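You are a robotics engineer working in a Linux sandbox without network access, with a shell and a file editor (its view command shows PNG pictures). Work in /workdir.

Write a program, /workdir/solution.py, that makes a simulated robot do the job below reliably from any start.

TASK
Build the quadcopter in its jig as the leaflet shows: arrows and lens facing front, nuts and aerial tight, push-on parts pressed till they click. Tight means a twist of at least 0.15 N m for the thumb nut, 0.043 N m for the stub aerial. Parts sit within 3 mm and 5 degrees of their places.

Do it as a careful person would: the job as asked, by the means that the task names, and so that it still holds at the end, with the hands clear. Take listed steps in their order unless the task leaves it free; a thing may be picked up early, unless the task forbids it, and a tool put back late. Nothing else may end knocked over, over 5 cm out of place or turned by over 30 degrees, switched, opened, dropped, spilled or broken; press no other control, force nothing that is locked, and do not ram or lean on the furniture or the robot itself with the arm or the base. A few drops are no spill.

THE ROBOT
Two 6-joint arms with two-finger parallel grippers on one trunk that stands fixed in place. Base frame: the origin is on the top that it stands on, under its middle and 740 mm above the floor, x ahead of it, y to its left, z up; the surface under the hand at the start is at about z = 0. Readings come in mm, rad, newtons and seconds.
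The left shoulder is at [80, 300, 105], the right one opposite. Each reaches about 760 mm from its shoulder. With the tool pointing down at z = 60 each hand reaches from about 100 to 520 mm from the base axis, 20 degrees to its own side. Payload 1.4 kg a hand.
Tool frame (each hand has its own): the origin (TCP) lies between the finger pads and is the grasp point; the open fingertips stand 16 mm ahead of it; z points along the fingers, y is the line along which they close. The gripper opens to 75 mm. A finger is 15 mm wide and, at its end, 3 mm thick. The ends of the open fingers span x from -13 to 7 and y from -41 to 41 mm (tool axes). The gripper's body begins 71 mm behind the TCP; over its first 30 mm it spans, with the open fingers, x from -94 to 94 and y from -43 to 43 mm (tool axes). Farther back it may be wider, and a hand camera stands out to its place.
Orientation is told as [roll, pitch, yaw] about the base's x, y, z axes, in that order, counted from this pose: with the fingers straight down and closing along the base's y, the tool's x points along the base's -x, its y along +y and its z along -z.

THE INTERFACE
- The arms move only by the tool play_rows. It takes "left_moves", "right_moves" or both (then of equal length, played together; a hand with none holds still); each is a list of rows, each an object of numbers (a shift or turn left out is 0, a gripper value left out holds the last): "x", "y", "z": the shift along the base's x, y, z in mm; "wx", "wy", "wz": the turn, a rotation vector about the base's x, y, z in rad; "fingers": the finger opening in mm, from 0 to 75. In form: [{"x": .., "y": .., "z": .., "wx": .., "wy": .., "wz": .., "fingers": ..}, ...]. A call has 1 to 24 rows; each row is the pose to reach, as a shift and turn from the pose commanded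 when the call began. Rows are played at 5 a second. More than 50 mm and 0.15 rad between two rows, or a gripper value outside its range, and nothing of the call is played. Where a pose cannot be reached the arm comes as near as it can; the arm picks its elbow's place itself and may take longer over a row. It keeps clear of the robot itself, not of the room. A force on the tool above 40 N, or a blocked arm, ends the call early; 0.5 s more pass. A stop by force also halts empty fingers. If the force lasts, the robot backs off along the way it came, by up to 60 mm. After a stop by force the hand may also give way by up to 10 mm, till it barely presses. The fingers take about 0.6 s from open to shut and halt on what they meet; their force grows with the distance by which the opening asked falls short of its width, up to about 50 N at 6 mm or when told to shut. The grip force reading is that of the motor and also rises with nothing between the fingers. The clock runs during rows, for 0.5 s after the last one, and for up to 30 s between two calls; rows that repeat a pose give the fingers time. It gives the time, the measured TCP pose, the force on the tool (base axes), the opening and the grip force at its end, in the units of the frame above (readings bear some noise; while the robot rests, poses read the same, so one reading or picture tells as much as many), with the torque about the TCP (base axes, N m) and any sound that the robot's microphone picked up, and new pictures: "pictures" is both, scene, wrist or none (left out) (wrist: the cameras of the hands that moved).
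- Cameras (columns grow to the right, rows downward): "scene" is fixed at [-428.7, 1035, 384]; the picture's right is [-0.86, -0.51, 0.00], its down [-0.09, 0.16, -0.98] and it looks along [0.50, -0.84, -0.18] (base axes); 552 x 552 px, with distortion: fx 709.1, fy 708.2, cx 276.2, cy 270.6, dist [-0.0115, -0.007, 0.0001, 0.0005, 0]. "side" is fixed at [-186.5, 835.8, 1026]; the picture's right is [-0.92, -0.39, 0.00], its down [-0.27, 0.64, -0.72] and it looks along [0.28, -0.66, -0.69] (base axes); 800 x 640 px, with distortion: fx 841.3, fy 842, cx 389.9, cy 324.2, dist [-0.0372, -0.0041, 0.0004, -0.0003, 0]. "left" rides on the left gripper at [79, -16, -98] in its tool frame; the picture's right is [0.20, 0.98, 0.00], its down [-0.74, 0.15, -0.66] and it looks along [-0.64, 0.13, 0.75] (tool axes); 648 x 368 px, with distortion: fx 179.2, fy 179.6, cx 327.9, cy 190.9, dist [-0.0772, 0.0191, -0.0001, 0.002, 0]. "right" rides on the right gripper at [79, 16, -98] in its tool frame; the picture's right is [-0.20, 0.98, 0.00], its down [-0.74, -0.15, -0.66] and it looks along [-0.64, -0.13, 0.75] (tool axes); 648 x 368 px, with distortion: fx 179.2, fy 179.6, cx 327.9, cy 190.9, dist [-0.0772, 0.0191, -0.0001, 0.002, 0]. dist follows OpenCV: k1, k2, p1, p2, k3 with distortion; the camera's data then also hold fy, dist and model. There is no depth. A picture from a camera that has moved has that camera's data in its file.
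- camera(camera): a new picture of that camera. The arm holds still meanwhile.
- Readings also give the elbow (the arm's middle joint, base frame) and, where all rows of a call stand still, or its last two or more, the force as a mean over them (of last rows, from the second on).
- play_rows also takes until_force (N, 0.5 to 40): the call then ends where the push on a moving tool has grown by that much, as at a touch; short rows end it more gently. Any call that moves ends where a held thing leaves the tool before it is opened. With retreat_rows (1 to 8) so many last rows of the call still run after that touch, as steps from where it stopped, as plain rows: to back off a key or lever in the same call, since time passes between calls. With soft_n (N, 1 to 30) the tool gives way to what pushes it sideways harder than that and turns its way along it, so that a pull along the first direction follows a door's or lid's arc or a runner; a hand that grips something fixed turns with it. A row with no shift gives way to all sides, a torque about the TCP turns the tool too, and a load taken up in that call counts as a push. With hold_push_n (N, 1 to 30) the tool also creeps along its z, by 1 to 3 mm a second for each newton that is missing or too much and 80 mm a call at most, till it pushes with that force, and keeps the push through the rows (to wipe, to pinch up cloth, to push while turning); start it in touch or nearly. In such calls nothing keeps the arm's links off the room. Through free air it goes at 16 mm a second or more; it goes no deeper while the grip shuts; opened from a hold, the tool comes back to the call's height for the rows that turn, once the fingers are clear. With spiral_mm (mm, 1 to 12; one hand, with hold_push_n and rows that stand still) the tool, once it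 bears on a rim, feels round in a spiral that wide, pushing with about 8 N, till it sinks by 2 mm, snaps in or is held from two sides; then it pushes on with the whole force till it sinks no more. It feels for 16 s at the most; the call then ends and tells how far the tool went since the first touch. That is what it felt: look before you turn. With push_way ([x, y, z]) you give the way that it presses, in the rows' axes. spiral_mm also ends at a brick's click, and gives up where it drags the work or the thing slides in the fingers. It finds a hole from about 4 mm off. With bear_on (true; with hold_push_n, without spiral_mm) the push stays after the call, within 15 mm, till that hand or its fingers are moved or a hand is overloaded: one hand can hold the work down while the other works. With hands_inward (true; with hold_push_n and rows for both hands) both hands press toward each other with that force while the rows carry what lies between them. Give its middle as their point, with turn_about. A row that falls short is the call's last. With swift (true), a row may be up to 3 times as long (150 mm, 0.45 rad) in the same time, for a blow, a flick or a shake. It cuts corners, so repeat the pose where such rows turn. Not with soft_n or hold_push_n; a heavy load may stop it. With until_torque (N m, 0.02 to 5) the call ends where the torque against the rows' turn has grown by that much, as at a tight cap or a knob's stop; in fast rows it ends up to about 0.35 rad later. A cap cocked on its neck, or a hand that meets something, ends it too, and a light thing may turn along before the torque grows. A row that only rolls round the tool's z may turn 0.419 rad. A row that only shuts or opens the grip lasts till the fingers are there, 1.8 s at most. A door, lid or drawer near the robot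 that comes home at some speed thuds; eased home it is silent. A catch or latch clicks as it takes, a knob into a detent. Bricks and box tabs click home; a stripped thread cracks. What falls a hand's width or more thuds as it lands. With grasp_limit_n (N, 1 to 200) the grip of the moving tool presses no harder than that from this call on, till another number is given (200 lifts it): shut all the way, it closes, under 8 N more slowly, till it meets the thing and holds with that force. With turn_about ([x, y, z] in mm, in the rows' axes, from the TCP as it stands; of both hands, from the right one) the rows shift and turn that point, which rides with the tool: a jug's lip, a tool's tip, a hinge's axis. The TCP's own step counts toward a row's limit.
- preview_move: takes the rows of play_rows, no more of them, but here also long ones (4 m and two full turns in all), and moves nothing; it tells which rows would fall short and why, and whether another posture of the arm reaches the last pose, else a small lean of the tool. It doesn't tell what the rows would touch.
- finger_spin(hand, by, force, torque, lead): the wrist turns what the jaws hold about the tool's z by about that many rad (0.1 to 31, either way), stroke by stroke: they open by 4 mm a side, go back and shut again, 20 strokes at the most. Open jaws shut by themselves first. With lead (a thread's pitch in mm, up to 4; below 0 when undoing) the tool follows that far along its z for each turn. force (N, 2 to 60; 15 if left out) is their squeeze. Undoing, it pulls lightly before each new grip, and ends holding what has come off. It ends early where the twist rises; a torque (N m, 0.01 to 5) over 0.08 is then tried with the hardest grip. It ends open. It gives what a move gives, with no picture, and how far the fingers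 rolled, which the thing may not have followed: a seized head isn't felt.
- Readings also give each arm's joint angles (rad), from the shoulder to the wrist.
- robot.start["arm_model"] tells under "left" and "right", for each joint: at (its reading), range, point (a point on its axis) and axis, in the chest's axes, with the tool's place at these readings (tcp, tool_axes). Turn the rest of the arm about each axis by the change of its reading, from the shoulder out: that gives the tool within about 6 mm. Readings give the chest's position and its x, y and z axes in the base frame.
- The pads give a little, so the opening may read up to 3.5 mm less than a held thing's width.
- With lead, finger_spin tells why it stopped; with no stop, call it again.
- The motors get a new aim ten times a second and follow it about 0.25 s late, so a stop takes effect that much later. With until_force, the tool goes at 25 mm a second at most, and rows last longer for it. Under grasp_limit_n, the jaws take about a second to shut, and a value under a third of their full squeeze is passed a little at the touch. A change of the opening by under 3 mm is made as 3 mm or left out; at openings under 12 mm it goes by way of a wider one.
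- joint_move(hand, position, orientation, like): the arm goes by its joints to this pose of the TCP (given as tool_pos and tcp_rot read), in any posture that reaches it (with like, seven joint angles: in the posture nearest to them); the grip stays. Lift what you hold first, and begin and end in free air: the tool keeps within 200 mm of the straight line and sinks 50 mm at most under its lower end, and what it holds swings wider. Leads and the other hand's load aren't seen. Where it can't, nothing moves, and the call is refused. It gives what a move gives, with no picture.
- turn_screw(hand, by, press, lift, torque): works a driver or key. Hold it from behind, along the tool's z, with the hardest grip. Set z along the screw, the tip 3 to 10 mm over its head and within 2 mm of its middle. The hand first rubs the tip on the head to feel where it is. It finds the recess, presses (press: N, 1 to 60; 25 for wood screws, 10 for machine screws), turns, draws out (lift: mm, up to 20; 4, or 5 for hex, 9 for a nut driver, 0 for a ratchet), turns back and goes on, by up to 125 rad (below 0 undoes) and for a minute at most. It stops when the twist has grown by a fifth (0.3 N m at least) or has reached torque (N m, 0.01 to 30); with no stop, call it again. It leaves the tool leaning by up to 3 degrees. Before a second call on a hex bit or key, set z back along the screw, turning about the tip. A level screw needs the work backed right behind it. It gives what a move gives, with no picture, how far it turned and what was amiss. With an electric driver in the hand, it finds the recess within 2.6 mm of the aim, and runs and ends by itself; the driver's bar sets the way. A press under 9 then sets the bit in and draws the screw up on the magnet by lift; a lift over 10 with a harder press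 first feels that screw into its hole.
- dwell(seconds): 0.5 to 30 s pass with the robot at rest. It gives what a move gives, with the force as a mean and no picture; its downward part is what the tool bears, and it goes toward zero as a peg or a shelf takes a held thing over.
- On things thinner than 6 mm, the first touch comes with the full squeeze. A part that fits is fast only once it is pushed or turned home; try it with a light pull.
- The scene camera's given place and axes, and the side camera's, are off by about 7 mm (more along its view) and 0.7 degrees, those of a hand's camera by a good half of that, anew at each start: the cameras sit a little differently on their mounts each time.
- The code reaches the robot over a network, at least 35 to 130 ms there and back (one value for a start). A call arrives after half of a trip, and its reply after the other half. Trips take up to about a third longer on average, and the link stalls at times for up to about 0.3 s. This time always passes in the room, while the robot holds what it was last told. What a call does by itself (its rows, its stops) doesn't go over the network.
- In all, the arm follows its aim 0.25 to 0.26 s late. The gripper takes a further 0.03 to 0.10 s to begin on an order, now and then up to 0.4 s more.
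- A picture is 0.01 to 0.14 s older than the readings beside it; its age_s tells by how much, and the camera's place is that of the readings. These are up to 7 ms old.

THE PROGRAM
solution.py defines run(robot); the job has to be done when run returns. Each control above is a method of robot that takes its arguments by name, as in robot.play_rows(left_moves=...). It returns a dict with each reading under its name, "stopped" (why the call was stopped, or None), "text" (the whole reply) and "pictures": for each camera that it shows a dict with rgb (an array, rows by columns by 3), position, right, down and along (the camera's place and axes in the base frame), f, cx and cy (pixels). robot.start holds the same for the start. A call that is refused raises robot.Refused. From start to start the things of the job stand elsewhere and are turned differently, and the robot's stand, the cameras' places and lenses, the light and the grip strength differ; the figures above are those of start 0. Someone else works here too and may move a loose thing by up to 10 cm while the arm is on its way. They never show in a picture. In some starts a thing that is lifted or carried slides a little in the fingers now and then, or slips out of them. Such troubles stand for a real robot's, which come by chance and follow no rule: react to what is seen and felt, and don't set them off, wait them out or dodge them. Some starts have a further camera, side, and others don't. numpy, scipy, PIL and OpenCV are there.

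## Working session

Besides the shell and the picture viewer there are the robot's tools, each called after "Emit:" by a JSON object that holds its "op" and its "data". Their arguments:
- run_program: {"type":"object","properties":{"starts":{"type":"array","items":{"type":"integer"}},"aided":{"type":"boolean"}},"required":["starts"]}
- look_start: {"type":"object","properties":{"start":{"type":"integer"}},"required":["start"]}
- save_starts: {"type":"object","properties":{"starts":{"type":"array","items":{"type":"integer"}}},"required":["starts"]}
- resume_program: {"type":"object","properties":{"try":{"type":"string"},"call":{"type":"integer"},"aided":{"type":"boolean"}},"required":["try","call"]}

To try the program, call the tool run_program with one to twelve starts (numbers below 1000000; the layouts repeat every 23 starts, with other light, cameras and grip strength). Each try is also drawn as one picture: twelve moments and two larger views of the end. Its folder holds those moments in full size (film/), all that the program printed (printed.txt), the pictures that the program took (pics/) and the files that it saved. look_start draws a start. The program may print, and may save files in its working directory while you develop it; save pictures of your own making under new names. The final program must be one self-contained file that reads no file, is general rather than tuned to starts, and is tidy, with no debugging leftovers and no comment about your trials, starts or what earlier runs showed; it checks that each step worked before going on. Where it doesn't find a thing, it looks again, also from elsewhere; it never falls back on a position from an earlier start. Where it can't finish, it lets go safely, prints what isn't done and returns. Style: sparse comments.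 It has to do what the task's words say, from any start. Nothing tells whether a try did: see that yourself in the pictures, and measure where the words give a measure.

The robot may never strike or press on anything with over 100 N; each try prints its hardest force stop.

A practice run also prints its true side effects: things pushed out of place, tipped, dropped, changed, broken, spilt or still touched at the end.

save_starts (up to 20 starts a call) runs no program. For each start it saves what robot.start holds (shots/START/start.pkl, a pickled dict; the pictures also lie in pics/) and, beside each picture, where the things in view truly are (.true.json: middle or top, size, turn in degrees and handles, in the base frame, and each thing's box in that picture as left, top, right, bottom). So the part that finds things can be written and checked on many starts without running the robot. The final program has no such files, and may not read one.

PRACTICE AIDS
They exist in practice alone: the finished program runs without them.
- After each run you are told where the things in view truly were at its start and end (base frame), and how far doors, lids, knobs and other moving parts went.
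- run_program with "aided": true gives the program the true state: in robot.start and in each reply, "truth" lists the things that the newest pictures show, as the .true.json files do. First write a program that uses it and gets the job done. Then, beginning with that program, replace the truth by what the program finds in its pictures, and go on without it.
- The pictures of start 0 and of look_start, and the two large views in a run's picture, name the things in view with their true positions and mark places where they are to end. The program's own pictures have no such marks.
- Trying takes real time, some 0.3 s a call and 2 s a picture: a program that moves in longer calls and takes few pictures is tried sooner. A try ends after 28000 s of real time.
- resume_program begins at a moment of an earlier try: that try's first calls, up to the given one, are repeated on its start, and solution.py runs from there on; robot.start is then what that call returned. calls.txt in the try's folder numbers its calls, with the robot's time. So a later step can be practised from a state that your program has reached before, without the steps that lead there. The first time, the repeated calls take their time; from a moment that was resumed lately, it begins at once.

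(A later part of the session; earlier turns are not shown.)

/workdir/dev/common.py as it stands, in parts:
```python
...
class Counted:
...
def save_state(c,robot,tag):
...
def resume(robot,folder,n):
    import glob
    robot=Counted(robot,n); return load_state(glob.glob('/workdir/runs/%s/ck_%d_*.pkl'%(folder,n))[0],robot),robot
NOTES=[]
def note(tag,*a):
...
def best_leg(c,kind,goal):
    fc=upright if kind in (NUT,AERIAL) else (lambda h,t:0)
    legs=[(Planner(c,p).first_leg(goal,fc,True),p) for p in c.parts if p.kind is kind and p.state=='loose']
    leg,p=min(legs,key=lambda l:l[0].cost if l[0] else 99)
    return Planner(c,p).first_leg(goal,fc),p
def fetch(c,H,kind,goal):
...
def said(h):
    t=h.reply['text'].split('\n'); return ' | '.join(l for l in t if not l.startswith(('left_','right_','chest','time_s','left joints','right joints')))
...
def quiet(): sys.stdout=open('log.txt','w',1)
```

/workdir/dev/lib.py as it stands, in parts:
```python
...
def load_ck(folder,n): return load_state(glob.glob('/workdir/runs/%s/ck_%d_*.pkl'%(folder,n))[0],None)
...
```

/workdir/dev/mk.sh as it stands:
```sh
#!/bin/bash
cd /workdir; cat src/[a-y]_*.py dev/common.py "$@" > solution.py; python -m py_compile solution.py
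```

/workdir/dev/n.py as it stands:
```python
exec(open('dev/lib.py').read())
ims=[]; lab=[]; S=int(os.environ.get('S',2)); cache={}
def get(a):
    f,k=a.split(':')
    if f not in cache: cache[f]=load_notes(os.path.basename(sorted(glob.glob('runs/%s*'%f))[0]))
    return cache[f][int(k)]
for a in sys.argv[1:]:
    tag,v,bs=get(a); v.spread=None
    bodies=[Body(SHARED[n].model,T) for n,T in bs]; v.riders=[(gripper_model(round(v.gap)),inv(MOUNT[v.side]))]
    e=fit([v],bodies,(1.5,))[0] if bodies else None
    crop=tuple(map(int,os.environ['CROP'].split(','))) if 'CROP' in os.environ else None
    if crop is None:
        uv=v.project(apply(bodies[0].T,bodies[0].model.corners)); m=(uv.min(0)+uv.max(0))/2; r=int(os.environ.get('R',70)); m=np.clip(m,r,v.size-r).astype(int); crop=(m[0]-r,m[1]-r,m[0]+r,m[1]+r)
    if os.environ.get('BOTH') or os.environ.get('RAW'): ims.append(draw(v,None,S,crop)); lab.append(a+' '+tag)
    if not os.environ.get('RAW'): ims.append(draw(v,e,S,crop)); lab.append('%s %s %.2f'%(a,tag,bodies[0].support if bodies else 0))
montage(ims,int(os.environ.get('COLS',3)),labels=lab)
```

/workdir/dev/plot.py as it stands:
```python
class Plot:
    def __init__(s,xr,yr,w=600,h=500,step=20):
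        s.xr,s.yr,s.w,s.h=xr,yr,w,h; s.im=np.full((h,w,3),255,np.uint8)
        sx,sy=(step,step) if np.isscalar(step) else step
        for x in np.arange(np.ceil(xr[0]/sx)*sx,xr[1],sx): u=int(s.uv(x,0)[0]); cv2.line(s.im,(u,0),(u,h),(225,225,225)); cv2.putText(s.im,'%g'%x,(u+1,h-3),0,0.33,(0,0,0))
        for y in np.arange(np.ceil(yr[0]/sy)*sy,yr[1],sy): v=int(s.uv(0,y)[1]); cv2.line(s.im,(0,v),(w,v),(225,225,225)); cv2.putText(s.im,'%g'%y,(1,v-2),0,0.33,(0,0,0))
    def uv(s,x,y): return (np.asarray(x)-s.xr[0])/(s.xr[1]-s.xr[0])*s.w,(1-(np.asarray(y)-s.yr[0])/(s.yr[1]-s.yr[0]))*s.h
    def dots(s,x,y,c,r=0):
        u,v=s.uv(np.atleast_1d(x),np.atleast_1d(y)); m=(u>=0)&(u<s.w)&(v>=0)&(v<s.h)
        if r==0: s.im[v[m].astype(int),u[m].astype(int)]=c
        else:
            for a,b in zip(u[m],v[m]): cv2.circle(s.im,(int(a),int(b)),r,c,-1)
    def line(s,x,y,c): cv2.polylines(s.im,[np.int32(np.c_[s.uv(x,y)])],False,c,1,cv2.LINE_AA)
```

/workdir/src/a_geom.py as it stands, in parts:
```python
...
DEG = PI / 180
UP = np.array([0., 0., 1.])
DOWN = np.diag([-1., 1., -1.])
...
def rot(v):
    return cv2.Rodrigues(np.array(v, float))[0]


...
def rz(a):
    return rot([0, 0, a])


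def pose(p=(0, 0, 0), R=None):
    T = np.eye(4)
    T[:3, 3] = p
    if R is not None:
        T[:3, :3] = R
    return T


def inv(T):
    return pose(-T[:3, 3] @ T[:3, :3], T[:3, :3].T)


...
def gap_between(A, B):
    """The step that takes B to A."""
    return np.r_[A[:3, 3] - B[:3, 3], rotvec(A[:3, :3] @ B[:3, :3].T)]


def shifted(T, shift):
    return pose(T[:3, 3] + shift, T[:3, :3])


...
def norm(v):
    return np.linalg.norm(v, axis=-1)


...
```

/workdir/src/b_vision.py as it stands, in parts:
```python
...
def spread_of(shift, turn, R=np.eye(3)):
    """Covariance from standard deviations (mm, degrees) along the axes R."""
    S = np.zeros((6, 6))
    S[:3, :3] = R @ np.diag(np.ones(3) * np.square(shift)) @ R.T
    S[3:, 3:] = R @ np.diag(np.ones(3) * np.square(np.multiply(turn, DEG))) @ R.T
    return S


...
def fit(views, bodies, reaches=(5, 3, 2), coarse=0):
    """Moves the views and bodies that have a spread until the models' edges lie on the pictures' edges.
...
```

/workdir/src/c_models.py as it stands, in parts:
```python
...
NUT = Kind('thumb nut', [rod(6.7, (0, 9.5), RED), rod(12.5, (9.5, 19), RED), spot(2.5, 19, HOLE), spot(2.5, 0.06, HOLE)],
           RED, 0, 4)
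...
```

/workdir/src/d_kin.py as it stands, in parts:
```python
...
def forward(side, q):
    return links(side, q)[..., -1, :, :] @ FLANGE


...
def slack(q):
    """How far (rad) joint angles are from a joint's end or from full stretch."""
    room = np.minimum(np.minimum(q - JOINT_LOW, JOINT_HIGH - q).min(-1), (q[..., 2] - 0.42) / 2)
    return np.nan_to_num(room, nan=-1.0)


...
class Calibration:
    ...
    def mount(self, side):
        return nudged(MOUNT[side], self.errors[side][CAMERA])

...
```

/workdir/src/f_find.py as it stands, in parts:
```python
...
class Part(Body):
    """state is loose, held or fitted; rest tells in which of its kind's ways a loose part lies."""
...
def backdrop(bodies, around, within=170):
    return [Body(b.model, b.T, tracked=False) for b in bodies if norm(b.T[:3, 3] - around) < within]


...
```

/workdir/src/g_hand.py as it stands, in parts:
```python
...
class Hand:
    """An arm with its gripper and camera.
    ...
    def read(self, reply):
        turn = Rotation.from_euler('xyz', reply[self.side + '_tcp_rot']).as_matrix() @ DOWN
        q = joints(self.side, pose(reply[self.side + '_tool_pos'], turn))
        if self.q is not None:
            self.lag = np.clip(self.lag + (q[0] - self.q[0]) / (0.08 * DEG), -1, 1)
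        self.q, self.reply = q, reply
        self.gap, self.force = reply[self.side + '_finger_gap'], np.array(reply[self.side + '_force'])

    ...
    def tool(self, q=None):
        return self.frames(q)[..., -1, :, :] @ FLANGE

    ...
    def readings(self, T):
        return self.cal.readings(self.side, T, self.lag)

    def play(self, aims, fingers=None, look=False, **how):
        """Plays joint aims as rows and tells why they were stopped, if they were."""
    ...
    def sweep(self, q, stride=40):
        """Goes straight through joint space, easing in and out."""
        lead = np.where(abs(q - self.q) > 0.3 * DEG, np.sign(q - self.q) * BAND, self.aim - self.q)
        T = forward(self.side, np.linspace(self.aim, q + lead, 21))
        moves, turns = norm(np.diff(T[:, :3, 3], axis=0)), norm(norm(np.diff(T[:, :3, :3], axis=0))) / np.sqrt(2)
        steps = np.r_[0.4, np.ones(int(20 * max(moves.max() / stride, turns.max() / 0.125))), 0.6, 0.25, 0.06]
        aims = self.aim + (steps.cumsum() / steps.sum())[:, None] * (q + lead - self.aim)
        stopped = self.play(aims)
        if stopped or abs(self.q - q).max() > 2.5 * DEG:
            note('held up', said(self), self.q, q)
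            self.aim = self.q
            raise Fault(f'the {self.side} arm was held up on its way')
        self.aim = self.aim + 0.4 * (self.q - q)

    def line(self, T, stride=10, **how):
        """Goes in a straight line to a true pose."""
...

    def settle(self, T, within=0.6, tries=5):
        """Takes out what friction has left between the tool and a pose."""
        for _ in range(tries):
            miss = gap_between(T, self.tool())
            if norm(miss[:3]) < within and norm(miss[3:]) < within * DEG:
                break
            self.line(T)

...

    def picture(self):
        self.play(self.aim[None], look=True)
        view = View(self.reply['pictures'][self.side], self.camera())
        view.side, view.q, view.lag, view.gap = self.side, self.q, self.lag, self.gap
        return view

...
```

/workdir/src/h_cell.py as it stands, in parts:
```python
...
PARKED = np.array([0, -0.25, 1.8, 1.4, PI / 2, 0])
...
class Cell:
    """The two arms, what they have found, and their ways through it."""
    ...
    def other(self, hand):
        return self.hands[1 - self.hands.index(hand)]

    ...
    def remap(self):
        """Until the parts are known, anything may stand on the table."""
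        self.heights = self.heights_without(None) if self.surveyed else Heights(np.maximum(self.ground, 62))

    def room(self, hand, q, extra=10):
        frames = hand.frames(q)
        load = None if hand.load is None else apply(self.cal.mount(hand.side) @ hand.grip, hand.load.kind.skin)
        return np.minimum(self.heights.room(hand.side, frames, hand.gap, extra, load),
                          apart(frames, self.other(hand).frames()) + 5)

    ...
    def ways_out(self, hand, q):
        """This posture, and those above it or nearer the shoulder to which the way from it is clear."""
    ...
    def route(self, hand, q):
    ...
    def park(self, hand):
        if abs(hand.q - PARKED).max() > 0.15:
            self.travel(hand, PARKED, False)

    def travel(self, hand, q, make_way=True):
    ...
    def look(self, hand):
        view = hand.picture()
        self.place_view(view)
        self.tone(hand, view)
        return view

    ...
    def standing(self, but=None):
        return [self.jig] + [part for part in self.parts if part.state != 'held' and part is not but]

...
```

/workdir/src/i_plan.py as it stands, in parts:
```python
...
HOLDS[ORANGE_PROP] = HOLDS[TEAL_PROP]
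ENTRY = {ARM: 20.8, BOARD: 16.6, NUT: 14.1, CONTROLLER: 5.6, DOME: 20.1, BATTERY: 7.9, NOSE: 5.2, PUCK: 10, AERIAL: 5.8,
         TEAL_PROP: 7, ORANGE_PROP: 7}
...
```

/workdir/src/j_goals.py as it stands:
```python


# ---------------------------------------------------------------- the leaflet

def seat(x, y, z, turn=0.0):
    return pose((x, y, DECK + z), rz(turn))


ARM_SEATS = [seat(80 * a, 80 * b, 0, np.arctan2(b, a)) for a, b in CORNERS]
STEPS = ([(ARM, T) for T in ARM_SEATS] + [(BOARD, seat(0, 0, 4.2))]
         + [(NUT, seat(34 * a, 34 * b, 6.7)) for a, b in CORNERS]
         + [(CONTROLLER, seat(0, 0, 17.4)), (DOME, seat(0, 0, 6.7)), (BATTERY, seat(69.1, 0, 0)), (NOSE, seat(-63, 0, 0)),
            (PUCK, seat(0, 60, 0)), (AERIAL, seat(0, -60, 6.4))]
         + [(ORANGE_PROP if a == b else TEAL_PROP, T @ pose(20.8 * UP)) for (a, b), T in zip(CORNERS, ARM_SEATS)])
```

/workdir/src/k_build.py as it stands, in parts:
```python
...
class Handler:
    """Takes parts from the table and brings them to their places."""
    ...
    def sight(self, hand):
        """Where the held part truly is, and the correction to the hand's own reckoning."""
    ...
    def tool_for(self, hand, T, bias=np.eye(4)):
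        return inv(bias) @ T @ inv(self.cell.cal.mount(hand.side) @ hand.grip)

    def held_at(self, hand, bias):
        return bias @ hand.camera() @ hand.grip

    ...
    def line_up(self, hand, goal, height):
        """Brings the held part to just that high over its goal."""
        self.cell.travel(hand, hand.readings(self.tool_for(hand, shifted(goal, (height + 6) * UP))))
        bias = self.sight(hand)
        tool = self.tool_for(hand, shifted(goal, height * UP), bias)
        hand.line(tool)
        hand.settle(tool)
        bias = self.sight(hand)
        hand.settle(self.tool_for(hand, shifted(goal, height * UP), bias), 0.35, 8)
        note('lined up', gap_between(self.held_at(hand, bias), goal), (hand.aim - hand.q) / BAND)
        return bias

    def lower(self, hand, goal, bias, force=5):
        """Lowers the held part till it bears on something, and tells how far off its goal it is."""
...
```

Emit:
{"op": "run_program", "data": {"starts": [0,1]}}

```text
start 0: the program ran to its end; ended at 525 s after 343 calls; force stops 0; side effects: none; picture: runs/018_start0/film.png
truly, at the start (base frame, mm): motor arm middle [304.0, 113.0, 14.0], turned -177.0 degrees; motor arm middle [166.0, 13.0, 14.0], turned -161.0 degrees; motor arm middle [453.0, 48.0, 14.0], turned 169.0 degrees; motor arm middle [396.0, 188.0, 14.0], turned 98.0 degrees; power board middle [108.0, -134.0, 10.0], turned -150.0 degrees; small battery middle [489.0, 198.0, 13.0], turned 88.0 degrees; thumb nut middle [342.0, 157.0, 10.0], turned -91.0 degrees; thumb nut middle [250.0, 210.0, 10.0], turned -90.0 degrees; thumb nut middle [295.0, 269.0, 10.0], turned -129.0 degrees; thumb nut middle [238.0, 267.0, 10.0], turned -121.0 degrees; flight controller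 middle [548.0, -389.0, 5.0], turned 136.0 degrees; dome cover middle [246.0, -215.0, 20.0], turned -71.0 degrees; nose camera middle [160.0, 114.0, 12.0], turned 71.0 degrees; stub aerial middle [364.0, 319.0, 7.0], turned -75.0 degrees; positioning puck middle [421.0, -238.0, 12.0], turned -117.0 degrees; teal propeller middle [472.0, -350.0, 9.0], turned -137.0 degrees
truly, at the end (base frame, mm): motor arm middle [332.0, -132.0, 44.0], turned -134.0 degrees; motor arm middle [437.0, -133.0, 44.0], turned -46.0 degrees; motor arm middle [332.0, -27.0, 44.0], turned 135.0 degrees; motor arm middle [438.0, -27.0, 44.0], turned 44.0 degrees; power board middle [384.0, -81.0, 45.0], turned -90.0 degrees; small battery middle [489.0, 198.0, 13.0], turned 88.0 degrees; thumb nut middle [342.0, 157.0, 10.0], turned -91.0 degrees; thumb nut middle [250.0, 210.0, 10.0], turned -90.0 degrees; thumb nut middle [295.0, 269.0, 10.0], turned -129.0 degrees; thumb nut middle [238.0, 267.0, 10.0], turned -121.0 degrees; flight controller middle [548.0, -389.0, 5.0], turned 136.0 degrees; dome cover middle [246.0, -215.0, 20.0], turned -71.0 degrees; nose camera middle [160.0, 114.0, 12.0], turned 71.0 degrees; stub aerial middle [364.0, 319.0, 7.0], turned -75.0 degrees; positioning puck middle [421.0, -238.0, 12.0], turned -117.0 degrees; teal propeller middle [472.0, -350.0, 9.0], turned -137.0 degrees

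start 1: the program ran to its end; ended at 106 s after 43 calls; force stops 0; side effects: none; picture: runs/018_start1/film.png
truly, at the start (base frame, mm): motor arm middle [236.0, -12.0, 14.0], turned -106.0 degrees; motor arm middle [333.0, 321.0, 14.0], turned 145.0 degrees; motor arm middle [382.0, 220.0, 14.0], turned -14.0 degrees; motor arm middle [208.0, 124.0, 14.0], turned 154.0 degrees; power board middle [333.0, -106.0, 10.0], turned -91.0 degrees; small battery middle [116.0, 391.0, 13.0], turned -82.0 degrees; thumb nut middle [235.0, 354.0, 10.0], turned -125.0 degrees; thumb nut middle [181.0, 483.0, 10.0], turned -85.0 degrees; thumb nut middle [457.0, 442.0, 10.0], turned -105.0 degrees; thumb nut middle [337.0, 451.0, 10.0], turned -168.0 degrees; flight controller middle [232.0, -259.0, 5.0], turned 54.0 degrees; dome cover middle [620.0, -245.0, 20.0], turned -177.0 degrees; nose camera middle [610.0, 368.0, 12.0], turned 178.0 degrees; stub aerial middle [428.0, 509.0, 21.0], turned -118.0 degrees; positioning puck middle [302.0, -226.0, 12.0], turned -26.0 degrees; teal propeller middle [141.0, -91.0, 9.0], turned 129.0 degrees
truly, at the end (base frame, mm): motor arm middle [236.0, -12.0, 14.0], turned -106.0 degrees; motor arm middle [333.0, 321.0, 14.0], turned 145.0 degrees; motor arm middle [382.0, 220.0, 14.0], turned -14.0 degrees; motor arm middle [208.0, 124.0, 14.0], turned 154.0 degrees; power board middle [333.0, -106.0, 10.0], turned -91.0 degrees; small battery middle [116.0, 391.0, 13.0], turned -82.0 degrees; thumb nut middle [235.0, 354.0, 10.0], turned -125.0 degrees; thumb nut middle [181.0, 483.0, 10.0], turned -85.0 degrees; thumb nut middle [457.0, 442.0, 10.0], turned -105.0 degrees; thumb nut middle [337.0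, 451.0, 10.0], turned -168.0 degrees; flight controller middle [232.0, -259.0, 5.0], turned 54.0 degrees; dome cover middle [620.0, -245.0, 20.0], turned -177.0 degrees; nose camera middle [610.0, 368.0, 12.0], turned 178.0 degrees; stub aerial middle [428.0, 509.0, 21.0], turned -118.0 degrees; positioning puck middle [302.0, -226.0, 12.0], turned -26.0 degrees; teal propeller middle [141.0, -91.0, 9.0], turned 129.0 degrees
```

```bash
cd /workdir; for s in 0 1; do echo "--- $s"; ls runs/018_start$s/*.pkl; grep -vE '^(jig|held #|hover|left|down)' runs/018_start$s/log.txt | cut -c1-250; done
```

```text
--- 0
runs/018_start0/ck_343_board.pkl
runs/018_start0/ck_71_stock.pkl
runs/018_start0/notes.pkl
missing []
== motor arm [381.77 227.25] left False tilt 0/0
closed #1 sup 0.51 ext 431 match 0.23 shown 0.98 [ 0.4  0.   0.  -0.   0.  -0.2] gap 22.4 F [-0.5  0.1 -0.1] [-0.3 -0.2  0.1 -0.   0.1 -0.2]
== motor arm [263.69  52.78] right True tilt 9/9
closed #4 sup 0.61 ext 305 match 0.04 shown 0.74 [-0.8  0.3 -0.  -0.   0.   0.2] gap 15.1 F [-0.6 -0.4  1.8] [ 0.4 -0.5 -0.5 -0.1 -0.   0. ]
lined up [-0.3  0.2 21.5  0.  -0.1  0.3] [-0.47 -0.43 -1.62  1.75 -0.88 -0.25]
lowered [-0.2 -0.5 -0.   0.1 -0.   0. ] gap 15.1 F [-0.4 -0.6  2.2] False
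seated [-0.2  0.1 -0.2  0.1  0.   0. ]
== motor arm [122.05  -0.24] right True tilt 0/0
closed #12 sup 0.69 ext 788 match 0.36 shown 0.98 [-0.5  0.2  0.   0.  -0.   0.8] gap 15.1 F [0.7 0.2 2. ] [ 1.1 -0.8 -0.8 -0.3 -0.2 -0.1]
lined up [-1.1 -0.8 22.5 -0.   0.   0.1] [ 0.47 -1.14  0.09 -0.65  0.78 -1.08]
lowered [-0.2 -0.3 -0.6 -0.1  0.2  0. ] gap 15.1 F [1.2 0.4 3.3] False
seated [-0.7 -0.7 -0.3  0.1  0.2 -0.2]
== motor arm [256.84 111.34] right True tilt 18/18
closed #20 sup 0.59 ext 833 match 0.37 shown 0.99 [-0.9  0.8  0.   0.  -0.  -0.7] gap 15.1 F [-1.7 -0.5  0.3] [ 0.1  0.  -0.5  0.   0.1 -0.2]
lined up [-0.   0.  22.5 -0.  -0.1 -0.1] [-0.59 -0.46 -2.65  2.14 -1.31 -1.37]
lowered [ 1.1  1.  -0.4  0.3 -0.3  0.3] gap 15.1 F [0.1 0.6 3.3] False
seated [ 1.1  0.8  0.5  0.2 -0.4  0.3]
== motor arm [407.47  55.49] left False tilt 0/0
closed #28 sup 0.44 ext 455 match 0.15 shown 0.98 [ 0.6 -0.6  0.  -0.  -0.   0.9] gap 22.4 F [ 1.4 -1.1  0.2] [-0.1  0.2  0.4  0.2  0.   0. ]
== motor arm [191.69  28.78] right True tilt 0/0
closed #31 sup 0.54 ext 335 match 0.06 shown 0.73 [ 0.2  0.   0.  -0.   0.  -0.2] gap 15.1 F [ 1.3 -0.5  3.1] [ 0.5  0.9 -0.6  0.2 -0.1 -0.1]
lined up [-0.9  0.5 22.2 -0.2  0.2  0.1] [-0.65 -2.37  1.82 -2.95 -0.81 -1.53]
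lowered [-0.1  0.2 -0.4  0.  -0.   0.1] gap 15.1 F [0.1 0.4 1.6] False
seated [-0.2  0.1  0.2  0.1  0.2  0.2]
== power board [ 100.38 -135.17] right True tilt 0/0
closed #39 sup 0.56 ext 1258 match 0.45 shown 0.88 [-0.2 -0.1  0.   0.  -0.   0.2] gap 26.0 F [0.6 0.4 4.7] [-0.5 -0.1 -0.4 -0.2 -0.1  0. ]
lined up [-1.1 -1.2 18.2 -0.4  0.4  0.1] [-0.05 -2.28  2.21 -2.15  0.66  1.58]
lowered [-0.2 -0.1  1.4  0.3 -0.3 -0.1] gap 26.0 F [1.2 0.7 4.1] False
seated [-0.3 -0.5  1.9  0.2 -0.2 -0.2]
--- 1
runs/018_start1/notes.pkl
held up  [0.63 0.8  0.64 1.35 1.17 0.05] [0.63 0.79 0.65 1.4  1.17 0.06]
Traceback (most recent call last):
  File "solution.py", line 1747, in run
    c.take_stock(); save_state(c,robot,'stock'); print('missing',[k.name for k in KINDS if c.missing(k)])
    ~~~~~~~~~~~~^^
  File "solution.py", line 1384, in take_stock
    self.calibrate(hand)
    ~~~~~~~~~~~~~~^^^^^^
  File "solution.py", line 1314, in calibrate
    view = self.look_from(hand, q, (0.8 if sighted > 1 else 3) * slant ** 2 - novelty)
  File "solution.py", line 1209, in look_from
    self.travel(hand, postures[k])
    ~~~~~~~~~~~^^^^^^^^^^^^^^^^^^^
  File "solution.py", line 1191, in travel
    hand.sweep(step)
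    ~~~~~~~~~~^^^^^^
  File "solution.py", line 1051, in sweep
    raise Fault(f'the {self.side} arm was held up on its way')
sol.Fault: the right arm was held up on its way
```

```bash
cd /workdir && cat >> dev/common.py <<'E'
PLAYS=[]
_play=Hand.play
def _logged(self,aims,fingers=None,look=False,**how):
    a0,q0=self.aim,self.q; r=_play(self,aims,fingers,look,**how); R=self.reply
    PLAYS.append(dict(side=self.side,a0=a0,q0=q0,aims=np.array(aims),q=self.q,how=how,stopped=r,force=self.force,torque=np.array(R[self.side+'_torque']),t=R['time_s'],n=getattr(self.robot,'n',0),said=said(self),fingers=fingers,gap=self.gap))
    return r
Hand.play=_logged
def dump_notes(): pickle.dump(NOTES,open('notes.pkl','wb')); pickle.dump(PLAYS,open('plays.pkl','wb'))
E
cat > dev/e7.py <<'E'
def run(robot):
    quiet(); robot=Counted(robot); c=Cell(robot); rng=np.random.default_rng(1)
    h=c.hands[1]
    try:
        for hh in c.hands: c.park(hh)
        for k in range(14):
            while True:
                T=pose([rng.uniform(230,400),rng.uniform(-300,0),rng.uniform(90,130)],rot(rng.normal(size=3)*[.2,.2,0])@rz(rng.uniform(-1,2))@DOWN); q=h.readings(T)
                if slack(q)>0.1 and c.route(h,q): break
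            try: c.travel(h,q)
            except Fault as e: print(e)
            h.play(h.aim[None]); h.play(h.aim[None])
            if k%3==0:
                for j in range(6):
                    h.play(h.readings(shifted(h.tool(h.aim),-1.5*UP))[None])
                for j in range(8):
                    h.play(h.readings(shifted(h.tool(h.aim),[0,.5*(-1)**(k//3),0]))[None])
    except Exception: traceback.print_exc(file=sys.stdout)
    dump_notes()
E
dev/mk.sh dev/e7.py
```

```text
(no output)
```

Emit:
{"op": "run_program", "data": {"starts": [1]}}

```text
start 1: the program ran to its end; ended at 133 s after 121 calls; force stops 0; side effects: none; picture: runs/019_start1/film.png
truly, at the start (base frame, mm): motor arm middle [236.0, -12.0, 14.0], turned -106.0 degrees; motor arm middle [333.0, 321.0, 14.0], turned 145.0 degrees; motor arm middle [382.0, 220.0, 14.0], turned -14.0 degrees; motor arm middle [208.0, 124.0, 14.0], turned 154.0 degrees; power board middle [333.0, -106.0, 10.0], turned -91.0 degrees; small battery middle [116.0, 391.0, 13.0], turned -82.0 degrees; thumb nut middle [235.0, 354.0, 10.0], turned -125.0 degrees; thumb nut middle [181.0, 483.0, 10.0], turned -85.0 degrees; thumb nut middle [457.0, 442.0, 10.0], turned -105.0 degrees; thumb nut middle [337.0, 451.0, 10.0], turned -168.0 degrees; flight controller middle [232.0, -259.0, 5.0], turned 54.0 degrees; dome cover middle [620.0, -245.0, 20.0], turned -177.0 degrees; nose camera middle [610.0, 368.0, 12.0], turned 178.0 degrees; stub aerial middle [428.0, 509.0, 21.0], turned -118.0 degrees; positioning puck middle [302.0, -226.0, 12.0], turned -26.0 degrees; teal propeller middle [141.0, -91.0, 9.0], turned 129.0 degrees
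truly, at the end (base frame, mm): motor arm middle [236.0, -12.0, 14.0], turned -106.0 degrees; motor arm middle [333.0, 321.0, 14.0], turned 145.0 degrees; motor arm middle [382.0, 220.0, 14.0], turned -14.0 degrees; motor arm middle [208.0, 124.0, 14.0], turned 154.0 degrees; power board middle [333.0, -106.0, 10.0], turned -91.0 degrees; small battery middle [116.0, 391.0, 13.0], turned -82.0 degrees; thumb nut middle [235.0, 354.0, 10.0], turned -125.0 degrees; thumb nut middle [181.0, 483.0, 10.0], turned -85.0 degrees; thumb nut middle [457.0, 442.0, 10.0], turned -105.0 degrees; thumb nut middle [337.0, 451.0, 10.0], turned -168.0 degrees; flight controller middle [232.0, -259.0, 5.0], turned 54.0 degrees; dome cover middle [620.0, -245.0, 20.0], turned -177.0 degrees; nose camera middle [610.0, 368.0, 12.0], turned 178.0 degrees; stub aerial middle [428.0, 509.0, 21.0], turned -118.0 degrees; positioning puck middle [302.0, -226.0, 12.0], turned -26.0 degrees; teal propeller middle [141.0, -91.0, 9.0], turned 129.0 degrees
```

```bash
cd /workdir && cat > /tmp/pl.py <<'E'
exec(open('dev/lib.py').read())
P=pickle.load(open(glob.glob('runs/%s*/plays.pkl'%sys.argv[1])[0],'rb'))
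for p in P[int(sys.argv[2]):int(sys.argv[3])]:
    A,T=forward(p['side'],p['aims'][-1]),forward(p['side'],p['q'])
    print(p['n'],p['side'][0],len(p['aims']),'move',((p['aims'][-1]-p['a0'])/DEG).round(2),'lead',((p['aims'][-1]-p['q'])/DEG).round(2),'xyz',gap_between(A,T)[:3].round(1),p['said'][:60])
E
python /tmp/pl.py 019 1 48
```

```text
2 r 8 move [ -0.52 -39.44  29.64  -1.01   0.57  -0.08] lead [-0.52 -0.35  0.19 -0.17 -0.13 -0.36] xyz [-0.3 -1.7  0.3] 
3 r 15 move [ 37.98  30.62  -9.58  -5.89  -4.55 -40.87] lead [ 0.03  0.18 -0.02 -0.25 -0.11 -0.33] xyz [ 0.8  1.  -1.1] 
4 r 1 move [0. 0. 0. 0. 0. 0.] lead [ 0.11  0.17 -0.04 -0.3  -0.05 -0.22] xyz [ 0.8  1.4 -1. ] 
5 r 1 move [0. 0. 0. 0. 0. 0.] lead [ 0.11  0.17 -0.04 -0.3  -0.05 -0.22] xyz [ 0.8  1.4 -1. ] 
6 r 1 move [ 0.    0.04  0.29 -0.33  0.    0.  ] lead [ 0.35  0.22  0.11 -0.22 -0.04 -0.09] xyz [-0.7  1.8 -1.7] 
7 r 1 move [ 0.    0.04  0.29 -0.33  0.    0.  ] lead [ 0.11  0.21  0.45 -0.72 -0.1  -0.16] xyz [ 0.3  1.2 -3.3] 
8 r 1 move [-0.    0.04  0.29 -0.33  0.   -0.  ] lead [ 0.1   0.2   0.24 -0.34 -0.12 -0.17] xyz [-0.2  0.8 -2.2] 
9 r 1 move [-0.    0.04  0.29 -0.33  0.   -0.  ] lead [ 0.07  0.34 -0.06 -0.22 -0.08 -0.09] xyz [ 0.6  1.1 -1.7] 
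10 r 1 move [ 0.    0.05  0.28 -0.33  0.    0.  ] lead [ 0.16  0.23  0.29 -0.38 -0.09 -0.06] xyz [-0.5  0.9 -2.5] 
11 r 1 move [ 0.    0.05  0.28 -0.33  0.    0.  ] lead [ 0.01  0.32  0.38 -0.55 -0.08 -0.15] xyz [ 0.2  0.4 -3.4] 
12 r 1 move [ 0.07  0.06 -0.09  0.02 -0.01  0.07] lead [ 0.08  0.38  0.28 -0.51 -0.09 -0.08] xyz [ 0.2  0.9 -3.3] 
13 r 1 move [ 0.07  0.07 -0.09  0.02 -0.01  0.07] lead [ 0.1   0.35  0.13 -0.34 -0.09 -0.06] xyz [ 0.1  1.  -2.5] 
14 r 1 move [ 0.07  0.07 -0.09  0.02 -0.01  0.07] lead [ 0.18  0.43  0.02 -0.32 -0.09  0.02] xyz [ 0.1  1.6 -2.5] 
15 r 1 move [ 0.07  0.07 -0.09  0.02 -0.01  0.07] lead [ 0.2   0.35 -0.01 -0.21 -0.1   0.04] xyz [-0.2  1.5 -1.9] 
16 r 1 move [ 0.07  0.07 -0.09  0.02 -0.01  0.07] lead [ 0.14  0.28 -0.04 -0.27 -0.09  0.09] xyz [ 0.3  1.5 -1.4] 
17 r 1 move [ 0.07  0.07 -0.09  0.02 -0.01  0.07] lead [ 0.14  0.35 -0.13 -0.22 -0.06  0.22] xyz [ 0.4  1.6 -1.4] 
18 r 1 move [ 0.07  0.07 -0.09  0.02 -0.01  0.07] lead [ 0.21  0.42 -0.21 -0.21 -0.07  0.28] xyz [ 0.4  2.2 -1.4] 
19 r 1 move [ 0.07  0.07 -0.09  0.02 -0.01  0.07] lead [ 0.27  0.48 -0.3  -0.19 -0.07  0.35] xyz [ 0.4  2.7 -1.4] 
20 r 4 move [ 0.   -1.22 -3.86  4.79  0.    0.  ] lead [-0.01 -0.35 -0.48  0.25 -0.16  0.17] xyz [0.4 1.  3.6] 
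21 r 6 move [  3.37 -14.94  19.58 -13.78  12.93  10.01] lead [ 0.05 -0.36  0.41 -0.61  0.23  0.01] xyz [ 0.8  0.1 -0.2] 
22 r 1 move [0. 0. 0. 0. 0. 0.] lead [ 0.1  -0.31  0.31 -0.43  0.21  0.08] xyz [0.3 0.2 0. ] 
23 r 1 move [0. 0. 0. 0. 0. 0.] lead [ 0.1  -0.31  0.31 -0.43  0.21  0.08] xyz [0.3 0.2 0. ] 
24 r 9 move [ 11.23   1.39  -3.81 -20.4  -12.99  36.19] lead [ 0.3   0.32 -0.29 -0.3  -0.21  0.22] xyz [-0.6  3.5  0.3] 
25 r 1 move [0. 0. 0. 0. 0. 0.] lead [ 0.18  0.28 -0.26 -0.16 -0.06  0.24] xyz [-0.1  2.3  0.1] 
26 r 1 move [0. 0. 0. 0. 0. 0.] lead [ 0.18  0.28 -0.26 -0.16 -0.06  0.24] xyz [-0.1  2.3  0.1] 
27 r 13 move [-35.41  17.25 -16.94  35.14  21.86 -76.46] lead [-0.27  0.26 -0.12  0.36  0.58 -0.19] xyz [-0.  -3.2  0.3] 
28 r 1 move [0. 0. 0. 0. 0. 0.] lead [-0.04  0.22 -0.15  0.27  0.49 -0.07] xyz [ 0.2 -1.5  0.3] 
29 r 1 move [0. 0. 0. 0. 0. 0.] lead [-0.04  0.22 -0.15  0.27  0.49 -0.07] xyz [ 0.2 -1.5  0.3] 
30 r 1 move [-0.    0.04  0.29 -0.33  0.    0.  ] lead [-0.09  0.24 -0.04 -0.01  0.48  0.  ] xyz [ 0.7 -1.6 -0.4] 
31 r 1 move [ 0.    0.04  0.29 -0.33  0.    0.  ] lead [ 0.19  0.34  0.04 -0.14  0.46  0.17] xyz [ 0.6  0.1 -1.3] 
32 r 1 move [ 0.    0.04  0.29 -0.33  0.   -0.  ] lead [ 0.1   0.3   0.14 -0.35  0.45  0.1 ] xyz [ 1.1 -0.3 -1.7] 
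33 r 1 move [-0.    0.04  0.29 -0.33  0.   -0.  ] lead [ 0.13  0.47  0.2  -0.3   0.48  0.21] xyz [ 0.6 -0.3 -2.7] 
34 r 1 move [ 0.    0.04  0.28 -0.33  0.    0.  ] lead [ 0.27  0.53  0.27 -0.31  0.44  0.27] xyz [ 0.2  0.5 -3.3] 
35 r 1 move [-0.    0.05  0.28 -0.33  0.    0.  ] lead [ 0.11  0.4   0.32 -0.4   0.43  0.12] xyz [ 0.4 -0.4 -2.9] 
36 r 1 move [-0.08 -0.04  0.05 -0.04  0.01 -0.08] lead [ 0.17  0.38  0.25 -0.4   0.47  0.16] xyz [ 0.7  0.  -2.5] 
37 r 1 move [-0.08 -0.04  0.05 -0.04  0.01 -0.08] lead [ 0.09  0.36  0.28 -0.43  0.48  0.07] xyz [ 0.8 -0.5 -2.5] 
38 r 1 move [-0.08 -0.04  0.05 -0.04  0.01 -0.08] lead [ 0.03  0.34  0.26 -0.31  0.45  0.04] xyz [ 0.4 -0.9 -2.3] 
39 r 1 move [-0.08 -0.04  0.05 -0.04  0.01 -0.08] lead [ 0.11  0.25  0.13 -0.3   0.46  0.05] xyz [ 0.9 -0.3 -1.3] 
40 r 1 move [-0.08 -0.04  0.05 -0.04  0.01 -0.08] lead [ 0.11  0.21  0.06 -0.31  0.5   0.02] xyz [ 1.3 -0.3 -0.8] 
41 r 1 move [-0.08 -0.04  0.05 -0.04  0.01 -0.08] lead [ 0.03  0.17  0.09 -0.32  0.51 -0.06] xyz [ 1.3 -0.8 -0.7] 
42 r 1 move [-0.08 -0.04  0.05 -0.04  0.01 -0.08] lead [ 0.15  0.19  0.12 -0.37  0.51  0.1 ] xyz [ 1.2 -0.1 -0.9] 
43 r 1 move [-0.08 -0.04  0.05 -0.04  0.01 -0.08] lead [ 0.07  0.15  0.17 -0.4   0.52  0.02] xyz [ 1.2 -0.6 -0.9] 
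45 r 21 move [ -6.91  -9.82   1.96   1.43 -16.68 113.51] lead [ 0.09 -0.39  0.41 -0.12 -0.32  0.35] xyz [-1.5  1.3  0.3] 
46 r 1 move [0. 0. 0. 0. 0. 0.] lead [ 0.01 -0.36  0.35 -0.01 -0.26  0.29] xyz [-1.6  0.7  0.5] 
47 r 1 move [0. 0. 0. 0. 0. 0.] lead [ 0.01 -0.36  0.35 -0.01 -0.26  0.29] xyz [-1.6  0.7  0.5] 
49 r 17 move [  3.11   6.07  -5.74  -0.08   6.52 -90.82] lead [ 0.32  0.14  0.15 -0.21  0.4   0.1 ] xyz [ 0.4  0.8 -1.1] 
50 r 1 move [0. 0. 0. 0. 0. 0.] lead [ 0.18  0.28 -0.08 -0.04  0.23 -0.06] xyz [ 0.7  0.5 -0.9] 
```

```bash
cd /workdir && python - <<'E'
s=open('src/g_hand.py').read()
s=s.replace('''        stopped = self.play(aims)
        if stopped or abs(self.q - q).max() > 2.5 * DEG:
''','''        stopped = self.play(aims)
        if not stopped and abs(self.q - q).max() > 1.5 * DEG:
            note('slow', said(self), self.q, q)
            stopped = self.play(np.array([self.aim] * 4))
            note('then', self.q)
        miss = gap_between(forward(self.side, q), forward(self.side, self.q))
        if stopped or norm(miss[:3]) > 12 or norm(miss[3:]) > 5 * DEG:
''')
s=s.replace('''    def settle(self, T, within=0.6, tries=5):''','''    def settle(self, T, within=0.7, tries=3):''')
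s=s.replace("if norm(miss[:3]) < within and","if norm(miss[:3] * [1, 1, 0.7]) < within and")
s=s.replace('''    def picture(self):''','''    def spin(self, **how):
        self.read(self.robot.finger_spin(hand=self.side, **how))
        self.aim = self.q

    def picture(self):''')
open('src/g_hand.py','w').write(s)
s=open('src/k_build.py').read()
s=s.replace("0.35, 8)","0.5, 4)")
open('src/k_build.py','w').write(s)
s=open('src/j_goals.py').read()
s=s.replace("seat(0, 0, 4.2)","seat(0, 0, 5.5)").replace("34 * b, 6.7)","34 * b, 8)").replace("17.4","18.7").replace("seat(0, 0, 6.7)","seat(0, 0, 8)")
open('src/j_goals.py','w').write(s)
s=open('src/i_plan.py').read()
s=s.replace("BOARD: 16.6, NUT: 14.1","BOARD: 15.3, NUT: 12.8")
open('src/i_plan.py','w').write(s)
E
cat > dev/e8.py <<'E'
def run(robot):
    quiet(); c,robot=resume(robot,'018_start0',343); H=Handler(c)
    try:
        kind,T=STEPS[7]
        goal=c.jig.T@T; leg,p=fetch(c,H,kind,goal); h=leg.hand; goal=leg.target
        bias=H.line_up(h,goal,ENTRY[kind]+2); c.dev=(leg,p,goal,bias); save_state(c,robot,'nutabove')
        H.lower(h,goal,bias,3)
        bias=H.sight(h); note('on',gap_between(H.held_at(h,bias),goal)); c.dev=(leg,p,goal,bias); save_state(c,robot,'nuton')
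        for k in range(3):
            h.spin(by=6.3,lead=1.0,torque=0.2); print(said(h)); note('spun',gap_between(H.held_at(h,bias),goal),h,h.reply['time_s'])
            v=c.look(h); seen=Part(NUT,shifted(goal,(H.held_at(h,bias)[2,3]-goal[2,3])*UP)); seen.spread=spread_of((.3,.3,4),.3); fit([v],[seen]+backdrop(c.standing(),goal[:3,3]),(5,3,2)); note('nut',v,seen,gap_between(seen.T,goal))
    except Exception: traceback.print_exc(file=sys.stdout)
    dump_notes()
E
dev/mk.sh dev/e8.py
```

```text
(no output)
```

Emit:
{"op": "resume_program", "data": {"try": "018_start0", "call": 343}}

```text
start 0: the program ran to its end; ended at 611 s after 56 calls; force stops 0; side effects: quad nut0 is still touched; picture: runs/020_start0/film.png
truly, at the start (base frame, mm): motor arm middle [304.0, 113.0, 14.0], turned -177.0 degrees; motor arm middle [166.0, 13.0, 14.0], turned -161.0 degrees; motor arm middle [453.0, 48.0, 14.0], turned 169.0 degrees; motor arm middle [396.0, 188.0, 14.0], turned 98.0 degrees; power board middle [108.0, -134.0, 10.0], turned -150.0 degrees; small battery middle [489.0, 198.0, 13.0], turned 88.0 degrees; thumb nut middle [342.0, 157.0, 10.0], turned -91.0 degrees; thumb nut middle [250.0, 210.0, 10.0], turned -90.0 degrees; thumb nut middle [295.0, 269.0, 10.0], turned -129.0 degrees; thumb nut middle [238.0, 267.0, 10.0], turned -121.0 degrees; flight controller middle [548.0, -389.0, 5.0], turned 136.0 degrees; dome cover middle [246.0, -215.0, 20.0], turned -71.0 degrees; nose camera middle [160.0, 114.0, 12.0], turned 71.0 degrees; stub aerial middle [364.0, 319.0, 7.0], turned -75.0 degrees; positioning puck middle [421.0, -238.0, 12.0], turned -117.0 degrees; teal propeller middle [472.0, -350.0, 9.0], turned -137.0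 degrees
truly, at the end (base frame, mm): motor arm middle [332.0, -132.0, 44.0], turned -134.0 degrees; motor arm middle [437.0, -133.0, 44.0], turned -46.0 degrees; motor arm middle [332.0, -27.0, 44.0], turned 135.0 degrees; motor arm middle [438.0, -27.0, 44.0], turned 44.0 degrees; power board middle [384.0, -81.0, 45.0], turned -90.0 degrees; small battery middle [489.0, 198.0, 13.0], turned 88.0 degrees; thumb nut middle [342.0, 155.0, 31.0], turned -97.0 degrees; thumb nut middle [224.0, 233.0, 10.0], turned 147.0 degrees; thumb nut middle [352.0, 176.0, 12.0], turned -21.0 degrees; thumb nut middle [314.0, 283.0, 12.0], turned -37.0 degrees; flight controller middle [548.0, -389.0, 5.0], turned 136.0 degrees; dome cover middle [246.0, -215.0, 20.0], turned -71.0 degrees; nose camera middle [160.0, 114.0, 12.0], turned 71.0 degrees; stub aerial middle [364.0, 319.0, 7.0], turned -75.0 degrees; positioning puck middle [421.0, -238.0, 12.0], turned -117.0 degrees; teal propeller middle [472.0, -350.0, 9.0], turned -137.0 degrees
```

```bash
cd /workdir; ls runs/020*/*.pkl; cut -c1-400 runs/020*/log.txt
```

```text
runs/020_start0/notes.pkl
runs/020_start0/plays.pkl
== thumb nut [241.7  210.25] left False tilt 0/0
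hover #0 sup 0.78 ext 166 match 0.25 shown 1.00 [ 1.3  0.5 -0.  -0.   0.   0.1] gap 39.3 F [ 0.7 -0.4  0.5]
closed #1 sup 0.56 ext 139 match 0.15 shown 0.95 [ 0.  -0.3 -0.   0.   0.  -0.1] gap 22.4 F [ 0.7 -0.8 -0.3] [ 0.4 -0.1  0.2 -0.1 -0.2  0. ]
FAULT the left arm has no free way
== thumb nut [228.48 267.44] left False tilt 0/0
hover #2 sup 0.75 ext 165 match 0.18 shown 1.00 [ 1.5  0.3 -0.   0.   0.   0.1] gap 39.5 F [-0.5 -0.2  0.3]
closed #3 sup 0.55 ext 155 match 0.14 shown 0.99 [ 0.7  0.2  0.  -0.  -0.   0.3] gap 23.9 F [0.2 0.6 0.1] [-0.  -0.  -0.3 -0.3 -0.1  0.2]
FAULT the left arm has no free way
== thumb nut [285.66 269.68] left False tilt 0/0
hover #4 sup 0.63 ext 166 match 0.23 shown 1.00 [ 0.9  0.3  0.   0.  -0.   0. ] gap 38.7 F [-0.9  0.5  0. ]
closed #5 sup 0.45 ext 136 match 0.14 shown 0.95 [-0.7  0.4  0.  -0.  -0.  -0.1] gap 22.4 F [0.2 0.5 1.7] [ 1.6 -0.1  0.3 -0.  -0.4 -0.1]
FAULT the left arm has no free way
== thumb nut [333.55 156.9 ] left False tilt 0/0
hover #6 sup 0.51 ext 168 match 0.19 shown 1.00 [ 1.8  1.1 -0.   0.   0.   0.1] gap 39.3 F [1.2 0.8 0.7]
closed #7 sup 0.27 ext 135 match 0.10 shown 0.95 [-0.2 -3.   0.   0.  -0.  -0. ] gap 22.4 F [-0.7  0.3  0.3] [-0.6  1.6  0.3  0.2  0.2  0.2]
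FAULT the left arm has no free way
Traceback (most recent call last):
  File "solution.py", line 1765, in run
    goal=c.jig.T@T; leg,p=fetch(c,H,kind,goal); h=leg.hand; goal=leg.target
                          ~~~~~^^^^^^^^^^^^^^^
  File "solution.py", line 1731, in fetch
    leg,p=best_leg(c,kind,goal)
          ~~~~~~~~^^^^^^^^^^^^^
  File "solution.py", line 1727, in best_leg
    leg,p=min(legs,key=lambda l:l[0].cost if l[0] else 99)
          ~~~^^^^^^^^^^^^^^^^^^^^^^^^^^^^^^^^^^^^^^^^^^^^^
ValueError: min() iterable argument is empty
```

```bash
cd /workdir && cat > /tmp/d.py <<'E'
exec(open('dev/lib.py').read())
c=load_ck('018_start0',343); H=Handler(c)
goal=c.jig.T@STEPS[7][1]; leg,p=best_leg(c,NUT,goal); h=leg.hand
print(leg.target[:3,3],leg.source[:3,3],leg.cost,h.side,c.other(h).q)
h.q=h.aim=h.readings(shifted(leg.source@leg.grasp,22*UP)); h.gap=23; c.other(h).q=PARKED
h.load=p; p.state='held'; h.grip=inv(leg.grasp@c.cal.mount(h.side)); c.remap()
q=h.readings(shifted(H.tool_for(h,leg.target),22*UP)); print(q,slack(q),c.room(h,q,2),c.room(h,q),c.room(h,h.q,2),len(c.ways_out(h,q)),len(c.ways_out(h,h.q)),c.route(h,q))
E
python /tmp/d.py; S=5 R=45 BOTH=1 COLS=4 python dev/n.py 020:0 020:1 020:6 020:7
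```

```text
[170.   0.   0.] [241.7  210.25   0.  ] 4.496586488160788 left [ 0.67  0.58  1.28  1.28  1.54 -0.86]
[-1.36  0.2   1.9   0.97  1.6   1.49] 0.5612337354722903 21.999718597488382 -815.4000883352021 21.99992932581158 6 7 None
```

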